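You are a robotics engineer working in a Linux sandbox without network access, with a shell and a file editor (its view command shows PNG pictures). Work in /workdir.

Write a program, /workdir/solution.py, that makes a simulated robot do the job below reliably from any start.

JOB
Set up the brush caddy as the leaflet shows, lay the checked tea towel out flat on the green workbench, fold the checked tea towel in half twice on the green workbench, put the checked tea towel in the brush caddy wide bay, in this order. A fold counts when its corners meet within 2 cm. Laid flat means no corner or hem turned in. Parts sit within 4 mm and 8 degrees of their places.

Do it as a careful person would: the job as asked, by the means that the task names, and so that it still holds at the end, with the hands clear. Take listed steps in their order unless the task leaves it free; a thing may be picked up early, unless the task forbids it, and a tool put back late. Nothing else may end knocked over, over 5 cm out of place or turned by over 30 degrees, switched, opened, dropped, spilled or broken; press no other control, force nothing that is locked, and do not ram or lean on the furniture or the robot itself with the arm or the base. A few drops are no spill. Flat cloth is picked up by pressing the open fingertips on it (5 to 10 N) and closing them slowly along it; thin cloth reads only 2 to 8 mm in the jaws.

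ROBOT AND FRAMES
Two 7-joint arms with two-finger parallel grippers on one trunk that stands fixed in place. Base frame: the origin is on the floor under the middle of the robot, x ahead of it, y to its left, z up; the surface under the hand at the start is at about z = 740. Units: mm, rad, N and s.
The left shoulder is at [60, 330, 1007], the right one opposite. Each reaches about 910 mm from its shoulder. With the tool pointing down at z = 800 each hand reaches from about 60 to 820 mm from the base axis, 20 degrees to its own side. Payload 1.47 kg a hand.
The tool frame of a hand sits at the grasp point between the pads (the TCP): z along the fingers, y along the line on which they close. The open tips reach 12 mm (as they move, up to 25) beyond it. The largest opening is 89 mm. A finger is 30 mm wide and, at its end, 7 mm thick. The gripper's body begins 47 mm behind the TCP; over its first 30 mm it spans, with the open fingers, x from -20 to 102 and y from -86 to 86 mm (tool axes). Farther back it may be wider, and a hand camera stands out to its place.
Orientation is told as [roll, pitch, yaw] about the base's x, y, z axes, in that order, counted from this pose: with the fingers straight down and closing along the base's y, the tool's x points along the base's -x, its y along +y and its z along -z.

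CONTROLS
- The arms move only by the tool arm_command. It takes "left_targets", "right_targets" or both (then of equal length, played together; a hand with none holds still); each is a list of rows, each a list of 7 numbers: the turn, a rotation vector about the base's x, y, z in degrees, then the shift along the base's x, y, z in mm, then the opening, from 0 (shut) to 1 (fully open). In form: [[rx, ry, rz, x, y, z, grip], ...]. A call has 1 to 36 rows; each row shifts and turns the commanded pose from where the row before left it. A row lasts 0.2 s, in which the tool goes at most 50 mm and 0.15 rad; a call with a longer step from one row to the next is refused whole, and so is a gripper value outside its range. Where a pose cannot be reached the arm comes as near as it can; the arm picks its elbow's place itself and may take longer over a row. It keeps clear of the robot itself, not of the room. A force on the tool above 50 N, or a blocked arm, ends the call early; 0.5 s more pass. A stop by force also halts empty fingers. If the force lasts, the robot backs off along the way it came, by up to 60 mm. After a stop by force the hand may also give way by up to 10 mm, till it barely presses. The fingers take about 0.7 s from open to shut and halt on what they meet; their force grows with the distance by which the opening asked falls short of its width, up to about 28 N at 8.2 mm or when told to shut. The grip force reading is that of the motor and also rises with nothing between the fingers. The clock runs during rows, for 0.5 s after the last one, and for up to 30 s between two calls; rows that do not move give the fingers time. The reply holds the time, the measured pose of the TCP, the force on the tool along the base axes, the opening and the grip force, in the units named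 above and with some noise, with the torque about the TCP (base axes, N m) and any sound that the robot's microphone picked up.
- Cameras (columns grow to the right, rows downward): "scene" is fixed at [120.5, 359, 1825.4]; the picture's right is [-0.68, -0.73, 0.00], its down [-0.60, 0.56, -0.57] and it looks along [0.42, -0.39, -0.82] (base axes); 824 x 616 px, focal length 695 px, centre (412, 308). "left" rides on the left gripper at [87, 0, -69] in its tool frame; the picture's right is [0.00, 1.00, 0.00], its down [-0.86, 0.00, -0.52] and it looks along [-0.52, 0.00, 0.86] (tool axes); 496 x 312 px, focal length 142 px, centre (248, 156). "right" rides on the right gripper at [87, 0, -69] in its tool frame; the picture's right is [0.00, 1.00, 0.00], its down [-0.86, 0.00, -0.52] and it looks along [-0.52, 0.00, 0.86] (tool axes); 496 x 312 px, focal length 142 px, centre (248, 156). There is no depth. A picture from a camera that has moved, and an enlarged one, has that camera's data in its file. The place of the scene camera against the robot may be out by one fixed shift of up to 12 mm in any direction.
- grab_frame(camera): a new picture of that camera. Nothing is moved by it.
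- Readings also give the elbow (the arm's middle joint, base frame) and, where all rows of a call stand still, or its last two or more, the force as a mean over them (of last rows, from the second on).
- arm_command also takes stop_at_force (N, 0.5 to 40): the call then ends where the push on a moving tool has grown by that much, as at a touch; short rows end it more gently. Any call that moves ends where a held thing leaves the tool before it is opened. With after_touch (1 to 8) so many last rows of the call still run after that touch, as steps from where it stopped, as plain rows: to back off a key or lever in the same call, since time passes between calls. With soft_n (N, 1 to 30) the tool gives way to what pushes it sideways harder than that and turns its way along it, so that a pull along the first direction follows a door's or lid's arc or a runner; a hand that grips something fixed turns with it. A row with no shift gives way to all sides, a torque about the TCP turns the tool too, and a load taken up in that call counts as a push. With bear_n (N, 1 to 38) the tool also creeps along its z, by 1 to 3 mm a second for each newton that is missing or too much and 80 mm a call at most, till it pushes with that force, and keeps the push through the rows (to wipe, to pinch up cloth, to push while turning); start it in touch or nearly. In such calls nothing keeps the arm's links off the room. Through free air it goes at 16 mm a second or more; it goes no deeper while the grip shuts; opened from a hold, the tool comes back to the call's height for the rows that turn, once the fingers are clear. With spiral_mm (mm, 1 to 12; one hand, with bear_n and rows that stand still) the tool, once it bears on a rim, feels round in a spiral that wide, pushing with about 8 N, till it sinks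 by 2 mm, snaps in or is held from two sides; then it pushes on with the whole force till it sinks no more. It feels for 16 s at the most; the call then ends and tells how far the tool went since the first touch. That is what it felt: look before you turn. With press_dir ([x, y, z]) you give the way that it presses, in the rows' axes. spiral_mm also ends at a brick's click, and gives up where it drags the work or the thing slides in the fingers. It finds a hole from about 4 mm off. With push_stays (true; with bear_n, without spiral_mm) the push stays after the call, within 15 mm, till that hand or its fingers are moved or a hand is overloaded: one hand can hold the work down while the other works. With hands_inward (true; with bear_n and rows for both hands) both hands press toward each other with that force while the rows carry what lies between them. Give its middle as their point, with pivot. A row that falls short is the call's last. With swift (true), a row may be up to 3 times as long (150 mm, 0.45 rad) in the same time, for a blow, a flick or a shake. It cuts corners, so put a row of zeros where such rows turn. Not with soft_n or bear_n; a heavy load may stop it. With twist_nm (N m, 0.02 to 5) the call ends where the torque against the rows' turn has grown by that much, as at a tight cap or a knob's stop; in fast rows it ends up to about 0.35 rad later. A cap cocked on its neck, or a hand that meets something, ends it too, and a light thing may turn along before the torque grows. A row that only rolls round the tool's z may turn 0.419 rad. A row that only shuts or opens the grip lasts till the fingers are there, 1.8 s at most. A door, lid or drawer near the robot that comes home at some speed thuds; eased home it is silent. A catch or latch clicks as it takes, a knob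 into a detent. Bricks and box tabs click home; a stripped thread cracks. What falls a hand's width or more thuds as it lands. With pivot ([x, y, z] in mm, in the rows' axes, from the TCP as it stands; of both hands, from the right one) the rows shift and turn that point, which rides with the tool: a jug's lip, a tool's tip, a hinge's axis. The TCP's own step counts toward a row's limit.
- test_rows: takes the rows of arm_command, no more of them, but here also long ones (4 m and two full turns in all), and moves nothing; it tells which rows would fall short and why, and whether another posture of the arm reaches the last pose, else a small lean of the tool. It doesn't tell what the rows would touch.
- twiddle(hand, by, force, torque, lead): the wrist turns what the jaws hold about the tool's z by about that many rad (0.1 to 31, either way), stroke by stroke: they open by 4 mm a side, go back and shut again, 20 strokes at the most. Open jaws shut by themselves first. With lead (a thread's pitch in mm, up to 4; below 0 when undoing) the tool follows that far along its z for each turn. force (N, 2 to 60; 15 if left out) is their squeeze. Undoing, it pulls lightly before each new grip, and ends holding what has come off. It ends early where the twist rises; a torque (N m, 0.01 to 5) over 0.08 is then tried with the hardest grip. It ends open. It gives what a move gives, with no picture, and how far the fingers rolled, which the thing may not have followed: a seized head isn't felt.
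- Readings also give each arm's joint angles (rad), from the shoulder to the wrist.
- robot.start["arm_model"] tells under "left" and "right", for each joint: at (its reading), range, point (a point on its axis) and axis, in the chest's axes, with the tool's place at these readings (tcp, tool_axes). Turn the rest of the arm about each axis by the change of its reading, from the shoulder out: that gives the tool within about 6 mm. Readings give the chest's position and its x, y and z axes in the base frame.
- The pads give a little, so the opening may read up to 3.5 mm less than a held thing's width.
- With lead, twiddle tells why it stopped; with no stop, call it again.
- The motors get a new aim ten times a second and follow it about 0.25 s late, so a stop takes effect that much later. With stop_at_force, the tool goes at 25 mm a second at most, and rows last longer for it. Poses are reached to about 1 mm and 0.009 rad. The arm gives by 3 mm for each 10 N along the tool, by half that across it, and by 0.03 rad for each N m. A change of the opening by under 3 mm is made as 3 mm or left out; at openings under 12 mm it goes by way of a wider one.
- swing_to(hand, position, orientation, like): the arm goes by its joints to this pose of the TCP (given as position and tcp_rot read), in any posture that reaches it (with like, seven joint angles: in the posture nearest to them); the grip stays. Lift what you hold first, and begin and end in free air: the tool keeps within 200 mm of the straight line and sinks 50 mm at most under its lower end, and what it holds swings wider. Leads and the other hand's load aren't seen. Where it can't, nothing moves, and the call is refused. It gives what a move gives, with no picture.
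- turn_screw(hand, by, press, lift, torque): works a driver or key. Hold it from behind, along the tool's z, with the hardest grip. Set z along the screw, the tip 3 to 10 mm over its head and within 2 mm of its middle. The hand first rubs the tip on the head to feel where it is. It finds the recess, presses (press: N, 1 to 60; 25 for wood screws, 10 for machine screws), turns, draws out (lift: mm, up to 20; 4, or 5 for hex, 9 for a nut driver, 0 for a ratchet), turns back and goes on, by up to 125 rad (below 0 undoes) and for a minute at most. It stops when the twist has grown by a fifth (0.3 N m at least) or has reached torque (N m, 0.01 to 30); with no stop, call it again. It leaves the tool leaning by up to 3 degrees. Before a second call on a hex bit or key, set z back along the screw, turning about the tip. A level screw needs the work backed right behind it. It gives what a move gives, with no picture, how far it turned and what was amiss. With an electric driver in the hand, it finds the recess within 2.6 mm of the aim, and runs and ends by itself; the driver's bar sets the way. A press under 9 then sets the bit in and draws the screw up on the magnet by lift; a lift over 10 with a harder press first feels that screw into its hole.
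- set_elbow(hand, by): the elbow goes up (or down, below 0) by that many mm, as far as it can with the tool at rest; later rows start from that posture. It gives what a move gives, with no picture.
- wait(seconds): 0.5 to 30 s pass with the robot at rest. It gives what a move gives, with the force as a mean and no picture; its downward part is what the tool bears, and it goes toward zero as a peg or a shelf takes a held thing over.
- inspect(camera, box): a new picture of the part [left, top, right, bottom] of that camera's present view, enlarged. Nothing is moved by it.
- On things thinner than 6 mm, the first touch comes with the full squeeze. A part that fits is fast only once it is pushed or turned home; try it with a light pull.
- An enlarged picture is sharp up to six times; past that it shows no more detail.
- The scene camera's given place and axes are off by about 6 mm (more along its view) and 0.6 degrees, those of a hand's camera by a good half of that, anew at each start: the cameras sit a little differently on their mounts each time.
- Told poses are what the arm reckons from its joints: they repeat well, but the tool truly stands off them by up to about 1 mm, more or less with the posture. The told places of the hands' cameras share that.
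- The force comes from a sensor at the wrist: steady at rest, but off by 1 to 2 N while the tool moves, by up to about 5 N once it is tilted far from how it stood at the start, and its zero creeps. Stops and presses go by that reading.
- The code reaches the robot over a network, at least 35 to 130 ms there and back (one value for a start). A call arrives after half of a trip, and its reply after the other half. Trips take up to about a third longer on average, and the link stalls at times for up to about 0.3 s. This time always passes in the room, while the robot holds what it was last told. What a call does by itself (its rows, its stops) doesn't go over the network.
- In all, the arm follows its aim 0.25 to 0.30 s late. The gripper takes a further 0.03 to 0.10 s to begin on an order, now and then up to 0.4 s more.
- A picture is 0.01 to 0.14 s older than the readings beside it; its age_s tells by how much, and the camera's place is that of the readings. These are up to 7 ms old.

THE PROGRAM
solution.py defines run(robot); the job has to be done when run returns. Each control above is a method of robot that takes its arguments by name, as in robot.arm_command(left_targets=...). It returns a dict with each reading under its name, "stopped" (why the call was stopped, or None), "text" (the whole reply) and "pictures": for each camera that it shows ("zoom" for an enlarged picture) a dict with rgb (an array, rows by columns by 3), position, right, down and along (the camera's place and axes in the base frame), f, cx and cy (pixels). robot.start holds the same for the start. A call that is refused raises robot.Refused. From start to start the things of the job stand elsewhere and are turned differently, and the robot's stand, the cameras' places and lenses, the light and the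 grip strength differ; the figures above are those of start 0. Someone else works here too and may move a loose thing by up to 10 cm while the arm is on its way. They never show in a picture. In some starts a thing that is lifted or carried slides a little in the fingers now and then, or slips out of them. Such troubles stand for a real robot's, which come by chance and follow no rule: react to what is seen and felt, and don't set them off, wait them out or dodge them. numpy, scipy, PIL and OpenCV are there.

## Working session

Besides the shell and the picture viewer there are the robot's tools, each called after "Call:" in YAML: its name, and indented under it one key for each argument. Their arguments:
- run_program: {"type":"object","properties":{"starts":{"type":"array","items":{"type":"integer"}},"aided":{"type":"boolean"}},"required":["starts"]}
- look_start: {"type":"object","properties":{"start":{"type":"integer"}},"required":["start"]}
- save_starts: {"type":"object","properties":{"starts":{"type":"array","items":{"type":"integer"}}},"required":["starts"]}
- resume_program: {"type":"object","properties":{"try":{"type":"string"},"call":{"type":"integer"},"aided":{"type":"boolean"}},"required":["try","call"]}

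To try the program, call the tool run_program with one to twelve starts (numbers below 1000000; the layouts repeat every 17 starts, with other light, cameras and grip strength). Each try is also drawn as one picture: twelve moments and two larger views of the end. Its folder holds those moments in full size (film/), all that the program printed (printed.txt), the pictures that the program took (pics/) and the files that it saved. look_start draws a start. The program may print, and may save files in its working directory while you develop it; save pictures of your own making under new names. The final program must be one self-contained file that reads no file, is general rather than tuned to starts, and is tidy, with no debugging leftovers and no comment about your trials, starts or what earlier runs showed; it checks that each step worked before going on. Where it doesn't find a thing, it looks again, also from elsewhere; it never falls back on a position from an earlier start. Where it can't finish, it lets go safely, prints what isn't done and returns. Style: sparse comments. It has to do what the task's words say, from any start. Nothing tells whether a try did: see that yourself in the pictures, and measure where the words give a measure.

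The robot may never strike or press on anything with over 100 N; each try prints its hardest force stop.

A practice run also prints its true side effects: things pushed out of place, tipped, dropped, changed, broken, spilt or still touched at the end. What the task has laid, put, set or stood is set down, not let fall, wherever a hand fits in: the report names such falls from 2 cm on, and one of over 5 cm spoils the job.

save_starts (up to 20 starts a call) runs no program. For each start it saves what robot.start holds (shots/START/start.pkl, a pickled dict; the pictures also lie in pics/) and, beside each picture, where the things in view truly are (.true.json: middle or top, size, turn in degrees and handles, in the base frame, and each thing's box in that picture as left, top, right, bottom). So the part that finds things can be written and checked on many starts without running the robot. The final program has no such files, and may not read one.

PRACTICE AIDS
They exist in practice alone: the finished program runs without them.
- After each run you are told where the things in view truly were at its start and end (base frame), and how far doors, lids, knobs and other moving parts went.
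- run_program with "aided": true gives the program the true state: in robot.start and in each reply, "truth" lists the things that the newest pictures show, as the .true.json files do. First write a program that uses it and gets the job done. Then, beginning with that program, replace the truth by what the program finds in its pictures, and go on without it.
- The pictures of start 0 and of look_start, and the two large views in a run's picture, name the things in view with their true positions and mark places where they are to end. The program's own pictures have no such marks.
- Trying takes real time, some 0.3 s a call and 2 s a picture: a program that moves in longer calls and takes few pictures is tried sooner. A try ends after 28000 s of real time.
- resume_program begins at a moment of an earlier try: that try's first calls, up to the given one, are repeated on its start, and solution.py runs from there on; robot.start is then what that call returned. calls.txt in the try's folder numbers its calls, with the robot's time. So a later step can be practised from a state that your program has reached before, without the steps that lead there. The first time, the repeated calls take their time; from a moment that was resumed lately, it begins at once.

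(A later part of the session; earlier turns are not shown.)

View /workdir/tmp/m.png

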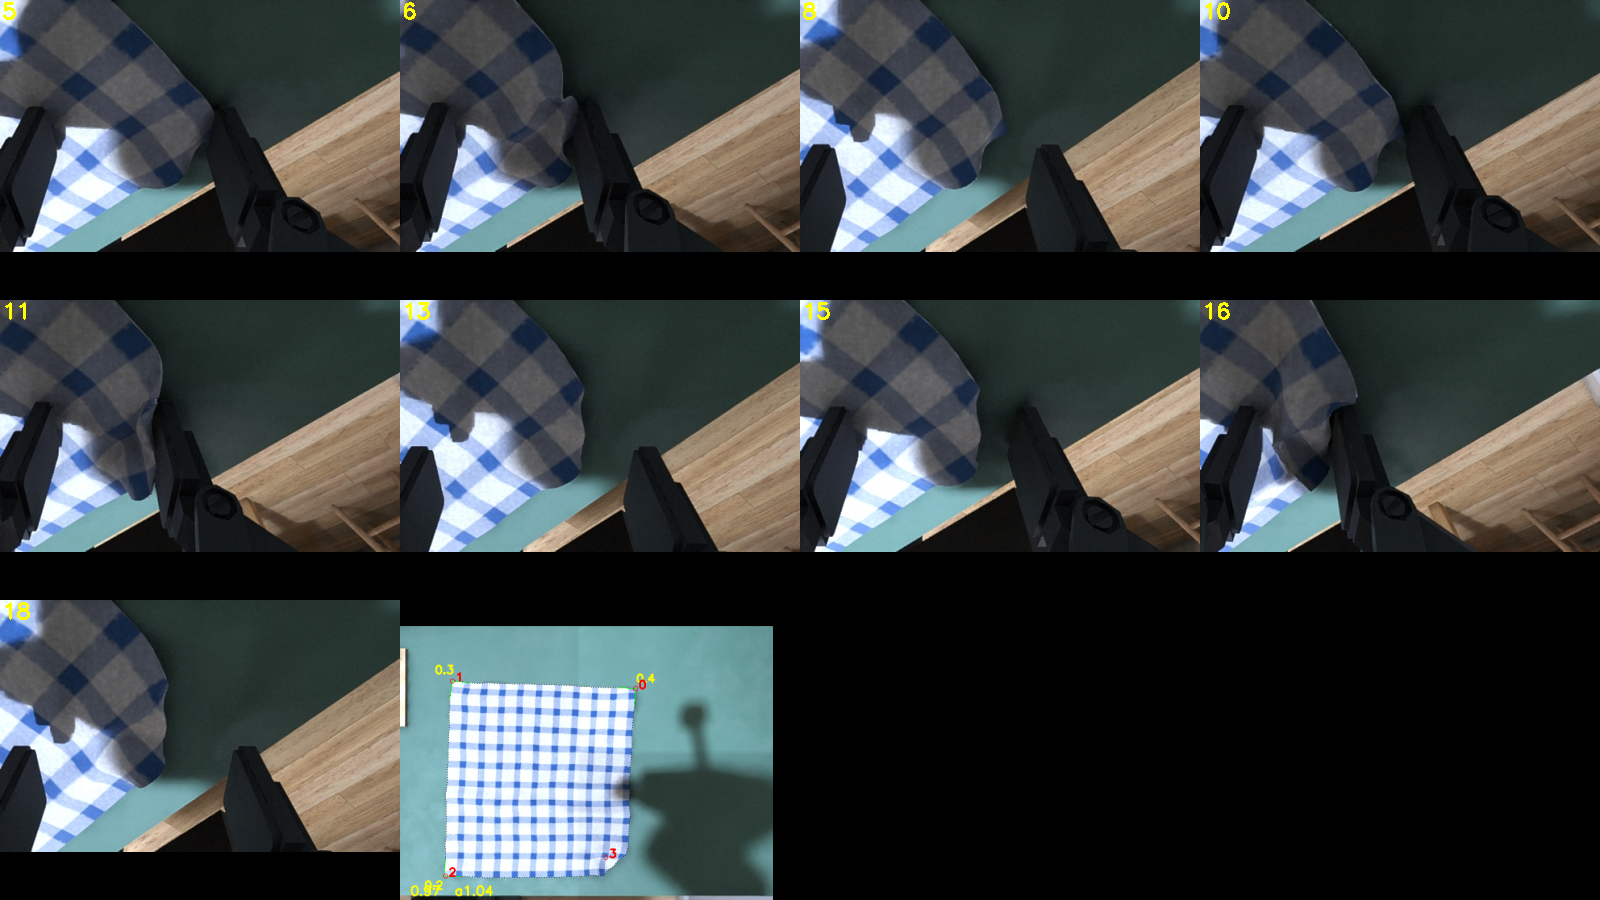

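```bash
cd /workdir; wc -l src/*.py exp/*.py; cat src/00_head.py src/01_dev.py src/05_view.py src/10_kin.py src/20_motion.py
```

```text
    73 src/00_head.py
    65 src/01_dev.py
   143 src/05_view.py
    62 src/10_kin.py
   236 src/20_motion.py
    98 src/30_seen.py
   304 src/35_things.py
    71 src/40_vantage.py
   130 src/45_scene.py
   134 src/50_grasp.py
   287 src/55_assembly.py
    74 src/57_room.py
   161 src/60_towel_seen.py
   333 src/70_towel.py
     8 exp/a1.py
    11 exp/a2.py
    55 exp/base0.py
    14 exp/c2.py
    99 exp/common.py
    20 exp/e1.py
    27 exp/e2.py
    69 exp/f0.py
    19 exp/f1.py
    18 exp/g0.py
    10 exp/g1.py
    40 exp/g2.py
    50 exp/g3.py
    52 exp/h0.py
     7 exp/h1.py
    31 exp/k1.py
    29 exp/k2.py
    45 exp/s1.py
     9 exp/s2.py
    37 exp/t1.py
    20 exp/t10.py
     5 exp/t11.py
    17 exp/t2.py
    32 exp/t3.py
    25 exp/t4.py
    16 exp/t5.py
    25 exp/t6.py
    17 exp/t7.py
    48 exp/t8.py
    12 exp/t9.py
    43 exp/u0.py
    86 exp/u1.py
  3167 total
"""Sets up the brush caddy, then spreads, folds and stows the tea towel. Units: mm, degrees, N."""
import copy

import cv2
import numpy as np
from scipy import ndimage
from scipy.optimize import least_squares
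from scipy.spatial.transform import Rotation
from scipy.special import expit

UP = np.array([0.0, 0.0, 1.0])
TOOL_DOWN = np.diag([-1.0, 1.0, -1.0])
FULL_OPENING = 88.8
CAMERA = np.array([87.0, 0.0, -69.0])


class Failed(Exception):
    """A step that did not work."""


def norm(v):
    return float(np.linalg.norm(v))


def unit(v):
    v = np.asarray(v, float)
    return v / max(norm(v), 1e-9)


def at(xy, z):
    return np.array([xy[0], xy[1], z], float)


def heading(v):
    return float(np.degrees(np.arctan2(v[1], v[0])))


def direction(angle):
    return np.array([np.cos(np.radians(angle)), np.sin(np.radians(angle))])


def perp(v):
    return np.array([-v[1], v[0]])


def wrap(angle, period=360.0):
    return (angle + period / 2) % period - period / 2


def turn(axis, angle):
    return cv2.Rodrigues(unit(axis) * np.radians(angle))[0]


def rotvec(R):
    return Rotation.from_matrix(R).as_rotvec()


def tool(yaw, pitch=0.0, roll=0.0):
    """Fingers down, the camera behind them as seen along yaw; pitch swings the tips forward, roll to the left."""
    return turn(UP, yaw) @ turn([0, 1, 0], -pitch) @ turn([1, 0, 0], roll) @ TOOL_DOWN


def split_pose(R):
    """An orientation as a lean of the fingers from the vertical (rotation vector) and a yaw."""
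    axis = np.cross(-UP, R[:, 2])
    lean = unit(axis) * np.arctan2(norm(axis), -R[2, 2])
    return lean, heading(-(cv2.Rodrigues(-lean)[0] @ R)[:, 0])


def join_pose(lean, yaw):
    return cv2.Rodrigues(np.asarray(lean, float))[0] @ tool(yaw)


import time, pickle, json  # DEV
T0 = time.time()  # DEV
LOG = open("log.txt", "a")  # DEV
TRUTH = {}  # DEV
COUNT = [0]  # DEV
def log(*a):  # DEV
    print(*[np.round(x, 1).tolist() if isinstance(x, np.ndarray) else (round(float(x), 2) if isinstance(x, (float, np.floating)) else x) for x in a], file=LOG, flush=True)  # DEV
def log_reply(r, rows, options):  # DEV
    extra = [l for l in r["text"].split("\n") if not l.startswith(("left_", "right_", "chest", "clock", "head")) and "joints allow" not in l]  # DEV
    for h in rows:  # DEV
        s = h.side  # DEV
        log("   .", r["clock"], "rt%d" % (time.time() - T0), s[0], len(rows[h]), r[s + "_position"], "y%.0f l%.0f j3 %.1f" % (split_pose(h.R)[1], np.degrees(norm(split_pose(h.R)[0])), h.q[2]), "F", r[s + "_wrist_force"], "g", r[s + "_opening"], r[s + "_grip_force"], options or "", " | ".join(extra)[:300])  # DEV
def note_truth(reply, data, camera, rig):  # DEV
    COUNT[0] += 1  # DEV
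    if "truth" in reply:  # DEV
        TRUTH["all"] = reply["truth"]  # DEV
        for t in reply["truth"]: TRUTH[t["name"]] = t  # DEV
    with open("views.pkl", "ab") as f:  # DEV
        pickle.dump(dict(n=COUNT[0], camera=camera, data={k: v for k, v in data.items() if k != "rgb"}, truth=reply.get("truth"), clock=rig.reply["clock"], tag=TRUTH.get("tag"), mount=rig.hands[camera].lens.error.copy() if camera in rig.hands else None, state={k: v for k, v in rig.reply.items() if k.startswith(("left_", "right_"))}), f)  # DEV
def true_towel():  # DEV
    t = TRUTH.get("checked tea towel")  # DEV
    if t is None: return None, 0  # DEV
    C = np.array(t["own_corners"])  # DEV
    log("TOWEL", C.astype(int).tolist(), t["lies_open"], t["top_z"], np.linalg.norm(C - np.roll(C, -1, 0), axis=1).round())  # DEV
    return C, t["lies_open"]  # DEV
def draw_cloth(cl, C=None, label="", marks=()):  # DEV
    im = np.uint8(cl.plan.rgb[..., ::-1]).copy(); px = lambda xy: tuple(int(round(a)) for a in (cl.plan.origin - xy[:2])[::-1])  # DEV
    if cl.found:  # DEV
        for p in cl.outline[::4]: cv2.circle(im, px(p), 0, (0, 0, 0), 1)  # DEV
        for c in cl.corners:  # DEV
            for h in c.hems: cv2.line(im, px(c.tip), px(c.tip + h * 28), (0, 255, 0) if c.score > -0.3 else (0, 128, 255), 1)  # DEV
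            cv2.putText(im, "%.1f" % c.score, px(c.tip - c.inward * 22 + [-5, 15]), 0, 0.6, (0, 255, 255), 2)  # DEV
    if C is not None:  # DEV
        for k, c in enumerate(C): cv2.circle(im, px(c), 4, (0, 0, 255), 1); cv2.putText(im, str(k), px(c + [0, -5, 0]), 0, 0.6, (0, 0, 255), 2)  # DEV
    for m in marks: cv2.drawMarker(im, px(m), (255, 0, 255), 0, 14, 2)  # DEV
    cv2.putText(im, label, (5, im.shape[0] - 8), 0, 0.7, (0, 255, 255), 2)  # DEV
    return im  # DEV
SHOTS = [0]  # DEV
def note_cloth(cl, label=""):  # DEV
    C, o = true_towel(); SHOTS[0] += 1  # DEV
    cv2.imwrite("plan%02d.png" % SHOTS[0], np.uint8(cl.plan.rgb[..., ::-1])); json.dump(dict(origin=cl.plan.origin.tolist(), truth=TRUTH.get("checked tea towel"), label=TRUTH.get("label", "")), open("plan%02d.json" % SHOTS[0], "w"))  # DEV
    cv2.imwrite("top%02d.png" % SHOTS[0], draw_cloth(cl, C, "%s %.2f %s" % (TRUTH.get("label", ""), o, label + (" a%.2f" % (cl.area / 87500) if cl.found else ""))))  # DEV
def note_air(self):  # DEV
    self.rig.picture("right"); log("AIR", self.left.p, self.right.p, self.left.opening, self.right.opening); true_towel()  # DEV
def true_miss(thing):  # DEV
    same = [t for t in TRUTH.get("all") or [] if t["name"].replace(" stencil", "").replace("caddy handle", "handle") == thing.name]  # DEV
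    c = thing.centre + (45 * UP if thing.name == "handle" else 0)  # DEV
    if not same: return "?"  # DEV
    t = min(same, key=lambda t: norm(c - t["centre"]))  # DEV
    return "miss %s tilt %s yaw %s" % (np.round(c - t["centre"], 1).tolist(), t.get("tilt"), t.get("yaw"))  # DEV
def note(**k):  # DEV
    with open("notes.pkl", "ab") as f: pickle.dump(dict(n=COUNT[0], **{a: (b.__dict__ if hasattr(b, "__dict__") else b) for a, b in k.items()}), f)  # DEV
def which():  # DEV
    import os  # DEV
    return int(os.getcwd().split("start")[-1])  # DEV
def save_state(scene, room):  # DEV
    d = dict(lens={s: h.lens.__dict__ for s, h in scene.rig.hands.items()}, front=scene.front, left_edge=scene.left_edge, moved=room.moved, things={n: getattr(scene, n) and getattr(scene, n).__dict__ for n in ("caddy", "board", "leaflet")}, calls=None)  # DEV
    pickle.dump(d, open("/workdir/tmp/state_%d.pkl" % which(), "wb")); log("SAVED at clock", scene.rig.reply["clock"])  # DEV
def load_state(robot):  # DEV
    d = pickle.load(open("/workdir/tmp/state_%d.pkl" % which(), "rb")); rig = Rig(robot); scene = Scene(rig); room = Room(scene)  # DEV
    for s, h in rig.hands.items(): h.lens.__dict__.update(d["lens"][s])  # DEV
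    scene.front, scene.left_edge, room.moved, scene.calibrated, scene.surveys = d["front"], d["left_edge"], d["moved"], set(rig.hands.values()), 1  # DEV
    for n, kind in (("caddy", Caddy), ("board", Board), ("leaflet", Leaflet)):  # DEV
        t = d["things"][n]; setattr(scene, n, t and kind(*t["xy"], t["yaw"], t["rise"]))  # DEV
    return rig, scene, room  # DEV
# ---------------------------------------------------------------- pictures

class Lens:
    """What is learnt about a hand camera: how it truly sits (a turn and a shift in its own axes) and its colour cast."""

    def __init__(self):
        self.error = np.zeros(6)
        self.cast = np.zeros(2)


def lookup(image, pixels):
    flat = np.float32(pixels).reshape(-1, 2)
    padded = np.vstack([flat, np.zeros((512 - len(flat) % 512, 2), np.float32)]).reshape(-1, 512, 2)
    values = cv2.remap(image, padded, None, cv2.INTER_LINEAR, borderMode=cv2.BORDER_REPLICATE)
    return values.reshape(-1, *image.shape[2:])[:len(flat)].reshape(pixels.shape[:-1] + image.shape[2:])


class View:
    """A picture with the geometry of its camera."""

    def __init__(self, data, lens=None):
        self.rgb = np.ascontiguousarray(data["rgb"])
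        self.smooth = cv2.GaussianBlur(np.float32(self.rgb), (0, 0), 0.8)
        self.level = cv2.blur(self.smooth, (9, 9)) + 8
        self.height, self.width = self.rgb.shape[:2]
        self.f, self.centre = float(data["f"]), np.array([data["cx"], data["cy"]], float) - 0.5
        u, _, vt = np.linalg.svd(np.array([data["right"], data["down"], data["along"]], float).T)
        self.told = np.array(data["position"], float), u @ vt
        self.lens = lens or Lens()
        self.maps, self.hidden = {}, None

    @property
    def eye(self):
        return self.told[0] + self.told[1] @ self.lens.error[3:]

    @property
    def axes(self):
        return self.told[1] @ cv2.Rodrigues(self.lens.error[:3])[0]

    def project(self, points):
        local = (np.asarray(points, float) - self.eye) @ self.axes
        return self.centre + self.f * local[..., :2] / np.maximum(local[..., 2:], 1.0)

    def inside(self, pixels, margin=0.0):
        u, v = pixels[..., 0], pixels[..., 1]
        framed = (u >= margin) & (v >= margin) & (u <= self.width - 1 - margin) & (v <= self.height - 1 - margin)
        return framed if self.hidden is None else framed & (lookup(self.hidden, pixels) == 0)

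    def without(self, bodies):
        """The view less what is behind the bodies, each a convex set of points."""
        view = copy.copy(self)
        view.hidden = np.zeros((self.height, self.width), np.uint8) if self.hidden is None else self.hidden.copy()
        for points in bodies:
            ahead = points[(points - self.eye) @ self.axes[:, 2] > 15]
            if len(ahead) > 2:
                cv2.fillConvexPoly(view.hidden, cv2.convexHull(np.int32(self.project(ahead))), 1)
        return view

    def across(self, points, tangents):
        """Where contour points appear, and a step of one millimetre across the contour, to its left."""
        pixels = self.project(points)
        along = self.project(points + tangents) - pixels
        scale = self.f / np.maximum((points - self.eye) @ self.axes[:, 2], 1.0)
        return pixels, along[:, ::-1] * [1, -1] * (scale / (np.linalg.norm(along, axis=1) + 1e-9))[:, None]

    def contrast(self, pixels, steps, signs, level):
        """The step in colour over each point; with a sign, only a step to brighter or darker on the left counts."""
        steps = steps * (np.maximum(0.5 * np.linalg.norm(steps, axis=-1), 1.3) / np.linalg.norm(steps, axis=-1))[..., None]
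        change = (lookup(self.smooth, pixels + steps) - lookup(self.smooth, pixels - steps)) / level
        grey = change.mean(-1)
        plain = np.sqrt(grey ** 2 + 4 * ((change - grey[..., None]) ** 2).mean(-1))
        return np.where(signs == 0, plain, signs * grey) * self.inside(pixels, 3)

    def edges(self, points, tangents, signs, reach):
        """The strongest edge within reach of each contour point: its pixel, the step across it and a weight."""
        pixels, steps = self.across(points, tangents)
        offsets = np.linspace(-reach, reach, 25)
        strength = self.contrast(pixels[:, None] + offsets[:, None] * steps[:, None], steps[:, None], signs[:, None],
                                 lookup(self.level, pixels)[:, None])
        inner = strength[:, 1:-1]
        peaks = np.where((inner >= strength[:, :-2]) & (inner >= strength[:, 2:]), np.maximum(inner, 0), 0)
        k = 1 + np.argmax(np.sqrt(peaks) * (1 - 0.5 * (offsets[1:-1] / reach) ** 2), axis=1)
        a, b, c = (strength[np.arange(len(k)), k + i] for i in (-1, 0, 1))
        shift = offsets[k] + np.clip((a - c) / np.minimum(a - 2 * b + c, -1e-6) / 2, -0.5, 0.5) * reach / 12
        weights = np.clip((peaks[np.arange(len(k)), k - 1] - 0.05) / 0.12, 0, 1)
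        return pixels + shift[:, None] * steps, steps / (steps ** 2).sum(1, keepdims=True), weights


def arc(centre, u, v, radius, start, end, n, sign=0):
    """A contour round centre from u toward v, as points, tangents and the sign of its contrast."""
    angles = np.radians(start + (end - start) * (np.arange(n) + 0.5) / n)[:, None]
    return (centre + radius * (np.cos(angles) * u + np.sin(angles) * v),
            np.cos(angles) * v - np.sin(angles) * u, np.full(n, sign))


def ring(centre, radius, n=24, sign=0):
    return arc(centre, *np.eye(3)[:2], radius, 0, 360, n, sign)


def line(a, b, n, sign=0):
    return a + np.outer((np.arange(n) + 0.5) / n, b - a), np.tile(unit(b - a), (n, 1)), np.full(n, sign)


def joined(*contours):
    return tuple(np.concatenate(parts) for parts in zip(*contours))


def slide(views, contours, guess, reach):
    """The guess shifted in its first two values to where its contours meet the most edge."""
    shifts = np.stack(np.meshgrid(*[np.arange(-reach, reach + 0.1, 1.0)] * 2), -1).reshape(-1, 2)
    score = np.zeros(len(shifts))
    for view in views:
        points, tangents, signs = contours(guess, view)
        pixels = view.project(points + np.c_[shifts, np.zeros(len(shifts))][:, None])
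        strength = view.contrast(pixels, view.across(points, tangents)[1], signs, lookup(view.level, pixels))
        score += np.clip(strength, -0.2, 0.35).sum(1)
    return np.r_[guess[:2] + shifts[score.argmax()], guess[2:]]


def refine(views, contours, guess, spread, reaches=(3.0, 1.8, 1.2)):
    """Fits the values behind contours(values, view) to the edges; returns them and the share of points that agree."""
    values = guess = np.array(guess, float)
    spread = np.array(spread, float)

    def misses(x):
        shapes = [contours(x, view)[0] for view in views]
        return np.concatenate([((view.project(points) - pixels) * steps).sum(1)
                               for view, points, (pixels, steps, _) in zip(views, shapes, found)])

    for reach in reaches:
        found = [view.edges(*contours(values, view), reach) for view in views]
        weights = np.concatenate([w for *_, w in found])
        for _ in range(4):
            miss = misses(values)
            J = np.stack([(misses(values + step) - miss) / 0.01 for step in np.diag(spread) * 0.01], 1)
            w = weights / (1 + (miss / (reach / 3)) ** 2) / 0.5
            values = values - spread * np.linalg.solve(J.T @ (J * w[:, None]) + np.eye(len(values)),
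                                                       J.T @ (w * miss) + (values - guess) / spread)
    agree = (weights * (np.abs(misses(values)) < 0.7)).sum()
    seen = sum(view.inside(view.project(contours(values, view)[0]), 3).sum() for view in views)
    return values, agree / max(seen, len(weights) / 3)


# ---------------------------------------------------------------- kinematics

JOINT_ROOM = np.array([0.2, 0.2, 0.2, 0.62, 0.3, 0.2, 0.2])


class Chain:
    """Forward and inverse kinematics of one arm, in the base frame."""

    def __init__(self, start, side):
        model = start["arm_model"][side]
        axes, origin = np.array(start["chest axes"]).T, np.array(start["chest position"])
        self.zero = np.array(model["at"])
        self.low, self.high = np.array(model["range"]).T
        self.points = np.array(model["point"]) @ axes.T + origin
        self.axes = np.array([unit(a) for a in model["axis"]]) @ axes.T
        self.tcp = axes @ np.array(model["tcp"]) + origin
        self.frame = axes @ np.array(model["tool_axes"]).T
        self.shoulder = self.points[0]
        self.sign = np.sign(self.axes[0][2])

    def forward(self, q):
        R, t = np.eye(3), np.zeros(3)
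        points, axes = np.zeros((7, 3)), np.zeros((7, 3))
        for i in range(7):
            points[i], axes[i] = R @ self.points[i] + t, R @ self.axes[i]
            step = cv2.Rodrigues(axes[i] * (q[i] - self.zero[i]))[0]
            R, t = step @ R, step @ (t - points[i]) + points[i]
        return R @ self.tcp + t, R @ self.frame, points, axes

    def track(self, q, p, R, rounds=40, swivel=0.0):
        """Joint angles near q for a pose, with the elbow kept up; None if it is out of reach."""
        q = np.array(q, float)
        for n in range(rounds):
            now, frame, points, axes = self.forward(q)
            error = np.r_[(p - now) / 300, cv2.Rodrigues(R @ frame.T)[0].ravel()]
            if n > 2 and norm(error) < 0.003:
                return q
            J = np.vstack([np.cross(axes, now - points).T / 300, axes.T])
            inverse = J.T @ np.linalg.inv(J @ J.T + 1e-3 * np.eye(6))
            step = inverse @ error
            if n < 6:
                step -= (np.eye(7) - inverse @ J)[:, 2] * 0.4 * (q[2] - swivel)
            q += step * min(1.0, 0.4 / max(np.abs(step).max(), 1e-9))
        return None

    def posture(self, p, R, swivel=0.0):
        """The elbow-up posture for a pose, whatever the joint limits; None if it is out of reach."""
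        q = np.array([self.sign * np.radians(heading(p - self.shoulder)), 0.0, 0, 1.7, 0, 1.2, 0])
        q[6] -= self.sign * np.radians(wrap(split_pose(R)[1] - split_pose(self.forward(q)[1])[1]))
        q = self.track(q, p, R, 60, swivel)
        if q is not None:
            q[[4, 6]] = wrap(q[[4, 6]], 2 * np.pi)
        return q

    def solve(self, p, R, swivel=0.0):
        """The same, but only if it leaves every joint some room."""
        q = self.posture(np.asarray(p, float), R, swivel)
        if q is None or np.any(q < self.low + JOINT_ROOM) or np.any(q > self.high - np.minimum(JOINT_ROOM, 0.3)):
            return None
        return q


# ---------------------------------------------------------------- motion

class Hand:
    """One arm with its gripper and camera."""

    def __init__(self, rig, side):
        self.rig, self.side = rig, side
        self.chain = Chain(rig.reply, side)
        self.grip = FULL_OPENING if self.opening > 85 else self.opening
        self.grip = 0.0 if self.read("grip_force") > 15 else self.grip  # DEV
        self.lens = Lens()

    def read(self, name):
        return self.rig.reply[f"{self.side}_{name}"]

    @property
    def p(self):
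        return np.array(self.read("position"), float)

    @property
    def R(self):
        return Rotation.from_euler("xyz", self.read("tcp_rot")).as_matrix() @ TOOL_DOWN

    @property
    def yaw(self):
        return split_pose(self.R)[1]

    @property
    def q(self):
        return np.array(self.read("joint angles"), float)

    @property
    def opening(self):
        return float(self.read("opening"))

    @property
    def force(self):
        return np.array(self.rig.reply.get(f"{self.side}_mean force", self.read("wrist_force")), float)

    @property
    def moment(self):
        return np.array(self.read("moment"), float)

    def bearing(self, p):
        return heading(np.asarray(p)[:2] - self.chain.shoulder[:2])

    def reaches(self, p, R):
        return self.chain.solve(np.asarray(p, float), R) is not None

    def leaning(self, p, R, pivot, rise=0.0):
        """The pose leant about a pivot just enough to reach it, and that much higher."""
        axis = at(-perp(direction(self.bearing(pivot))), 0)
        far = norm(pivot[:2] - self.chain.shoulder[:2]) > 450
        for angle in range(0, 67, 3) if far else range(0, -31, -3):
            lean = turn(axis, angle)
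            pose = pivot + lean @ (p - pivot), lean @ R
            if self.reaches(*pose) and (not rise or self.reaches(pose[0] + rise * UP, pose[1])):
                break
        return pose

    def pose(self, p, yaw, back=0.0, rise=0.0):
        """A pose at p with the fingers down, or swung back toward the robot, as nearly as the arm's reach allows."""
        p = np.asarray(p, float)
        return self.leaning(p, turn([0, 1, 0], back) @ tool(yaw), p, rise)

    def farthest(self, y, z, yaw):
        """The largest x that the hand reaches at y and z."""
        x = 760.0
        while x > 300 and not self.reaches(*self.pose([x, y, z], yaw)):
            x -= 20
        return x

    def allows(self, p, yaw):
        """The yaw nearest to the one given that the wrist can take at p."""
        off = wrap(yaw - self.bearing(p))
        return yaw - off + np.copysign(max(abs(off), 24), off)

    def leg(self, start, end, q, speed, spin):
        """Poses along a straight line, turning the way round that the wrist allows."""
        (p0, R0), (p1, R1) = start, end
        (lean0, yaw0), (lean1, yaw1) = split_pose(R0), split_pose(R1)
        short = wrap(yaw1 - yaw0)
        best = None
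        for swing in (short, short - np.copysign(360, short)):
            angle = abs(swing) + np.degrees(norm(lean1 - lean0))
            n = max(1, int(np.ceil(max(norm(p1 - p0) / speed, angle / spin) - 1e-6)))
            poses = [(p0 + (p1 - p0) * s, join_pose(lean0 + (lean1 - lean0) * s, yaw0 + swing * s))
                     for s in np.arange(1, n + 1) / n]
            now, slack = q, 1.0
            for pose in poses:
                after = self.chain.track(now, *pose)
                now = now if after is None else after
                slack = min(slack, np.pi - 0.09 - np.abs(now[[4, 6]]).max())
            if best is None or slack > max(best[0] + 0.05, -0.02):
                best = slack, poses, now
            if slack > -0.02:
                break
        return best[1], best[2]

    def path(self, *stops, speed=45.0, spin=8.0):
        """The poses, row by row, through the stops: points, or (point, orientation) pairs."""
        poses, q = [(self.p, self.R)], self.chain.posture(self.p, self.R)
        if q is None:
            q = self.q
        q[6] = self.q[6] + wrap(q[6] - self.q[6], 2 * np.pi)
        for stop in stops:
            p, R = stop if isinstance(stop, tuple) else (stop, poses[-1][1])
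            more, q = self.leg(poses[-1], (np.asarray(p, float), R), q, speed, spin)
            poses += more
        return poses

    def rows(self, *stops, speed=45.0, spin=8.0, grip=None):
        if grip is not None:
            self.grip = grip
        poses = self.path(*stops, speed=speed, spin=spin)
        return [self.row(b[0] - a[0], np.degrees(rotvec(b[1] @ a[1].T))) for a, b in zip(poses, poses[1:])]

    def row(self, shift=(0, 0, 0), spin=(0, 0, 0)):
        return [*map(float, spin), *map(float, shift), float(np.clip(self.grip / FULL_OPENING, 0, 1))]

    def play(self, rows, **options):
        return self.rig.play({self: rows}, **options)

    def move(self, *stops, speed=45.0, spin=8.0, grip=None, **options):
        return self.play(self.rows(*stops, speed=speed, spin=spin, grip=grip), **options)

    def travel(self, p, R):
        """Goes to a pose in free air, by a swing of the whole arm where straight rows will not do."""
        self.move((p, R))
        if abs(self.q[2]) > 0.6:
            self.raise_elbow()
        if not self.is_at(p, R):
            self.move((p, R))
        if not self.is_at(p, R):
            self.move(self.leaning(at(self.p, max(self.p[2], BENCH + 280)), self.R, self.p))
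            self.swing(*self.leaning(at(p, max(p[2], BENCH + 280)), R, p))
            self.move((p, R))
        if not self.is_at(p, R):
            raise Failed(f"the {self.side} hand did not get to its place")

    def raise_elbow(self):
        try:
            self.rig.reply = self.rig.robot.set_elbow(hand=self.side, by=200)
        except self.rig.robot.Refused as e:
            log("elbow refused", e)  # DEV
            return
        log_reply(self.rig.reply, {self: []}, {"elbow": self.q.tolist()})  # DEV

    def is_at(self, p, R):
        return norm(self.p - p) < 5 and norm(rotvec(R @ self.R.T)) < 0.06

    def swing(self, p, R, swivel=0.0):
        """Goes through free air into the elbow-up posture for a pose."""
        like = self.chain.solve(p, R, swivel)
        like = self.chain.solve(p, R) if like is None else like
        if like is None:
            return False
        try:
            self.rig.reply = self.rig.robot.swing_to(
                hand=self.side, position=[float(x) for x in p], like=[float(x) for x in like],
                orientation=[float(x) for x in Rotation.from_matrix(R @ TOOL_DOWN).as_euler("xyz")])
        except self.rig.robot.Refused as e:
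            log("swing refused", e)  # DEV
            return False
        log_reply(self.rig.reply, {self: []}, {"swing": self.q.tolist()})  # DEV
        return True

    def shift(self, by, speed=45.0, **options):
        n = max(1, int(np.ceil(norm(by) / speed)))
        return self.play([self.row(np.asarray(by, float) / n)] * n, **options)

    def grip_rows(self, opening, steps=1):
        rows = []
        for self.grip in np.linspace(min(self.grip, self.opening) if opening < self.grip else self.opening,
                                     opening, steps + 1)[1:]:
            rows.append(self.row())
        return rows

    def set_grip(self, opening, steps=1):
        return self.play(self.grip_rows(opening, steps) + [self.row()])

    def picture(self, box=None):
        return self.rig.picture(self.side, box)


class Rig:
    """The robot with its latest readings."""

    def __init__(self, robot):
        self.robot, self.reply = robot, robot.start
        self.left, self.right = Hand(self, "left"), Hand(self, "right")
        self.hands = {"left": self.left, "right": self.right}

    def play(self, rows, **options):
        """Plays the rows of one or both hands; returns why they were cut short, if they were."""
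        n = max(len(r) for r in rows.values())
        rows = {hand: r + [hand.row()] * (n - len(r)) for hand, r in rows.items()}
        for i in range(0, n, 36):
            self.reply = self.robot.arm_command(**{f"{h.side}_targets": r[i:i + 36] for h, r in rows.items()}, **options)
            log_reply(self.reply, rows, options)  # DEV
            if self.reply["stopped"]:
                return self.reply["stopped"]
        return None

    def together(self, *stops, speed=40.0, **options):
        """Takes both hands through stops, each a pair (left, right) of (point, yaw, back)."""
        hands = self.left, self.right
        rows, poses = {h: [] for h in hands}, [(h.p, h.R) for h in hands]
        now = [(p, split_pose(R)[1], max(0.0, -np.degrees(np.arcsin(R[0, 2])))) for p, R in poses]
        for stop in stops:
            pieces = int(np.ceil(max(norm(b[0] - a[0]) for a, b in zip(now, stop)) / (3 * speed) + 1e-6))
            for s in np.arange(1, pieces + 1) / pieces:
                goals = [h.pose(a[0] + s * (b[0] - a[0]), a[1] + s * wrap(b[1] - a[1]), a[2] + s * (b[2] - a[2]))
                         for h, a, b in zip(hands, now, stop)]
                steps = [(b[0] - a[0], np.degrees(rotvec(b[1] @ a[1].T))) for a, b in zip(poses, goals)]
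                n = int(np.ceil(max(max(norm(shift) / speed, norm(spin) / 8, 0.5) for shift, spin in steps)))
                for hand, (shift, spin) in zip(hands, steps):
                    rows[hand] += [hand.row(shift / n, spin / n)] * n
                poses = goals
            now = stop
        stopped = self.play(rows, **options)
        return not stopped and all(norm(h.p - pose[0]) < 15 for h, pose in zip(hands, poses))

    def wait(self, seconds=0.5):
        self.reply = self.robot.wait(seconds=seconds)

    def picture(self, camera, box=None):
        if box is None:
            reply = self.robot.grab_frame(camera=camera)
        else:
            reply = self.robot.inspect(camera=camera, box=[int(b) for b in box])
        data = reply["pictures"][camera if box is None else "zoom"]
        note_truth(reply, data, camera, self)  # DEV
        return View(data, self.hands[camera].lens if camera in self.hands else None)
```

```bash
cd /workdir; cat src/60_towel_seen.py
```

```text
# ---------------------------------------------------------------- seeing the towel

class Plan:
    """Pictures laid out on a level plane at 1 mm a pixel; rows run along -x and columns along -y."""

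    def __init__(self, views, low, high, z):
        self.origin = np.array(high, float)
        rows, cols = np.ceil(self.origin - low).astype(int)
        self.xy = self.origin - np.stack(np.mgrid[:rows, :cols], -1)
        points = np.concatenate([self.xy, np.full((rows, cols, 1), z)], -1)
        total, weight = np.zeros((rows, cols, 3), np.float32), np.zeros((rows, cols), np.float32)
        for view in views:
            uv = view.project(points).astype(np.float32)
            border = np.minimum(uv, np.float32([view.width - 1, view.height - 1]) - uv).min(-1)
            w = np.clip(border / 10, 0, 1)
            total += w[..., None] * cv2.remap(view.rgb, uv[..., 0], uv[..., 1], cv2.INTER_LINEAR)
            weight += w
        self.seen = weight > 0.05
        self.rgb = total / np.maximum(weight, 1e-3)[..., None]

    def sample(self, image, xy):
        index = self.origin - np.asarray(xy, float)
        return ndimage.map_coordinates(image, [index[..., 0], index[..., 1]], order=1, mode="nearest")


def disc(radius):
    return cv2.getStructuringElement(cv2.MORPH_ELLIPSE, (2 * radius + 1,) * 2)


def fit_line(points):
    centre = points.mean(0)
    _, s, vt = np.linalg.svd(points - centre, full_matrices=False)
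    along = vt[0] * np.sign(vt[0] @ (points[-1] - points[0]))
    return centre, along, s[1] / np.sqrt(len(points))


def crossing(p, u, q, v):
    return p + u * np.linalg.solve(np.array([u, -v]).T, q - p)[0]


class Corner:
    def __init__(self, tip, hems, score):
        self.tip, self.hems, self.score = tip, hems, score
        self.inward = unit(hems[0] + hems[1])


class Cloth:
    """The towel as seen from above: its outline and the corners that lie free."""

    def __init__(self, plan, allowed):
        self.plan = plan
        green, self.blue = chroma(cv2.GaussianBlur(plan.rgb, (0, 0), 0.8))
        allowed = allowed & plan.seen
        bench = allowed & (green > 0.6 * np.percentile(green[allowed], 70))
        level, cast = np.median(green[bench]), np.median(self.blue[bench])
        self.grey = np.log(cv2.GaussianBlur(plan.rgb[..., 0], (0, 0), 0.8) + 6)
        checks = self.blue - ndimage.median_filter(self.blue[::4, ::4], 9).repeat(4, 0).repeat(4, 1)[
            :green.shape[0], :green.shape[1]] > 0.22
        mask = allowed & (green < 0.42 * level) & (self.blue > cast - 0.75)
        mask = cv2.morphologyEx(np.uint8(mask), cv2.MORPH_OPEN, disc(2))
        labels, n = ndimage.label(cv2.morphologyEx(mask, cv2.MORPH_CLOSE, disc(2)))
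        votes = np.bincount(labels[checks & (ndimage.binary_erosion(mask, iterations=3))], minlength=n + 1)
        votes[0] = 0
        self.found = votes.max() > 150
        if not self.found:
            return
        self.mask = ndimage.binary_fill_holes(labels == votes.argmax())
        self.area = float(self.mask.sum())
        self.centre = plan.xy[self.mask].mean(0)
        self.outline = self.trace()
        self.corners = self.find_corners()

    def trace(self):
        """The outline, anticlockwise, a point each millimetre."""
        contour = max(cv2.findContours(np.uint8(self.mask), cv2.RETR_EXTERNAL, cv2.CHAIN_APPROX_NONE)[0], key=len)
        points = ndimage.gaussian_filter1d(self.plan.origin - contour[:, 0, ::-1], 1.5, axis=0, mode="wrap")
        if cv2.contourArea(np.float32(points), True) < 0:
            points = points[::-1]
        points = np.vstack([points, points[:1]])
        run = np.r_[0, np.cumsum(np.linalg.norm(np.diff(points, axis=0), axis=1))]
        steps = np.arange(0, run[-1], 1.0)
        return np.stack([np.interp(steps, run, points[:, 0]), np.interp(steps, run, points[:, 1])], 1)

    def weave(self, tip, hems, size=30):
        """How well the checks near a corner run along its two hems, from -1 to 1."""
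        a, b = np.mgrid[3:size + 3, 3:size + 3]
        patch = self.plan.sample(self.grey, tip + a[..., None] * hems[0] + b[..., None] * hems[1])
        slope = np.gradient(patch, axis=0) + 1j * np.gradient(patch, axis=1)
        return float(np.real(slope ** 4 / (np.abs(slope) ** 2 + 1e-9)).sum() / (np.abs(slope) ** 2).sum())

    def find_corners(self):
        line, n = self.outline, len(self.outline)
        before, after = line - np.roll(line, 12, 0), np.roll(line, -12, 0) - line
        bend = np.degrees(np.arctan2(before[:, 0] * after[:, 1] - before[:, 1] * after[:, 0], (before * after).sum(1)))
        corners = []
        for i in np.flatnonzero((bend > 50) & (bend == ndimage.maximum_filter1d(bend, 25, mode="wrap"))):
            (p, u, e0), (q, v, e1) = (fit_line(line[(i + s * np.arange(4, 30)) % n]) for s in (1, -1))
            angle = np.degrees(np.arccos(u @ v))
            if not 45 < angle < 130:
                continue
            tip = crossing(p, u, q, v)
            score = self.weave(tip, (u, v)) - abs(angle - 90) / 70 - 0.2 * (e0 + e1) - max(0, norm(tip - line[i]) - 3) / 12
            corners.append(Corner(tip if norm(tip - line[i]) < 6 else line[i], (u, v), score))
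        return sorted(corners, key=lambda c: -c.score)

    def corner_near(self, xy, within):
        near = [c for c in self.corners if norm(c.tip - xy) < within]
        return max(near, key=lambda c: c.score - norm(c.tip - xy) / (2 * within)) if near else None

    def point(self, way):
        """The tip that lies farthest that way, and the direction from it into the cloth."""
        tip = self.outline[np.argmax(self.outline @ way)]
        corner = self.corner_near(tip, 12)
        if corner and corner.score > -0.4:
            return corner.tip, corner.inward
        return tip, unit(self.plan.xy[self.mask & (np.linalg.norm(self.plan.xy - tip, axis=-1) < 45)].mean(0) - tip)

    def box(self):
        """The middle, the long direction (to the left), the length and the width of the rectangle round it."""
        centre, size, angle = cv2.minAreaRect(np.float32(self.outline))
        along = direction(angle + 90 * (size[1] > size[0]))
        return np.array(centre), along * np.sign(along[1]), max(size), min(size)

    def quad(self):
        """The four lines that fit the outline, as their crossings: far left, near left, near right, far right."""
        n = len(self.outline)
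        ends = [np.argmax(self.outline @ direction(heading(self.box()[1]) % 90 // 45 * -90 + heading(self.box()[1]) % 90 + a))
                for a in (45, 135, 225, 315)]
        sides = []
        for a, b in zip(ends, np.roll(ends, -1)):
            length = max((b - a) % n, 10)
            sides.append(fit_line(self.outline[(a + np.arange(length // 10, length - length // 10)) % n])[:2])
        return np.array([crossing(*sides[k - 1], *sides[k]) if abs(sides[k - 1][1] @ sides[k][1]) < 0.9 else self.outline[ends[k]]
                         for k in range(4)])

    @property
    def axes(self):
        """The directions of the weave: the one that is nearest to ahead, and the one to its left."""
        slope = (np.gradient(self.grey, axis=0) + 1j * np.gradient(self.grey, axis=1))[ndimage.binary_erosion(self.mask, iterations=4)]
        ahead = direction(np.degrees(np.angle((slope ** 4 / (np.abs(slope) ** 2 + 1e-9)).sum())) / 4)
        return ahead, perp(ahead)

    def four(self):
        """The likeliest corners of a towel that lies open: far left, near left, near right, far right."""
        corners = []
        for angle in heading(self.axes[0]) + np.array([45, 135, 225, 315]):
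            way = direction(angle)
            tip, inward = self.point(way)
            near = [c for c in self.corners if c.score > -0.5 and (tip - c.tip) @ way < 35 and c.inward @ way < -0.5
                    and unit(c.tip - self.centre) @ way > 0.9]
            corners.append(near[0] if near else Corner(tip, [inward] * 2, -1.0))
        return corners

    def gap(self, xy):
        return float(np.linalg.norm(self.outline - xy, axis=1).min())

    def farthest_from(self, xy):
        return self.outline[np.argmax(np.linalg.norm(self.outline - xy, axis=1))]
```

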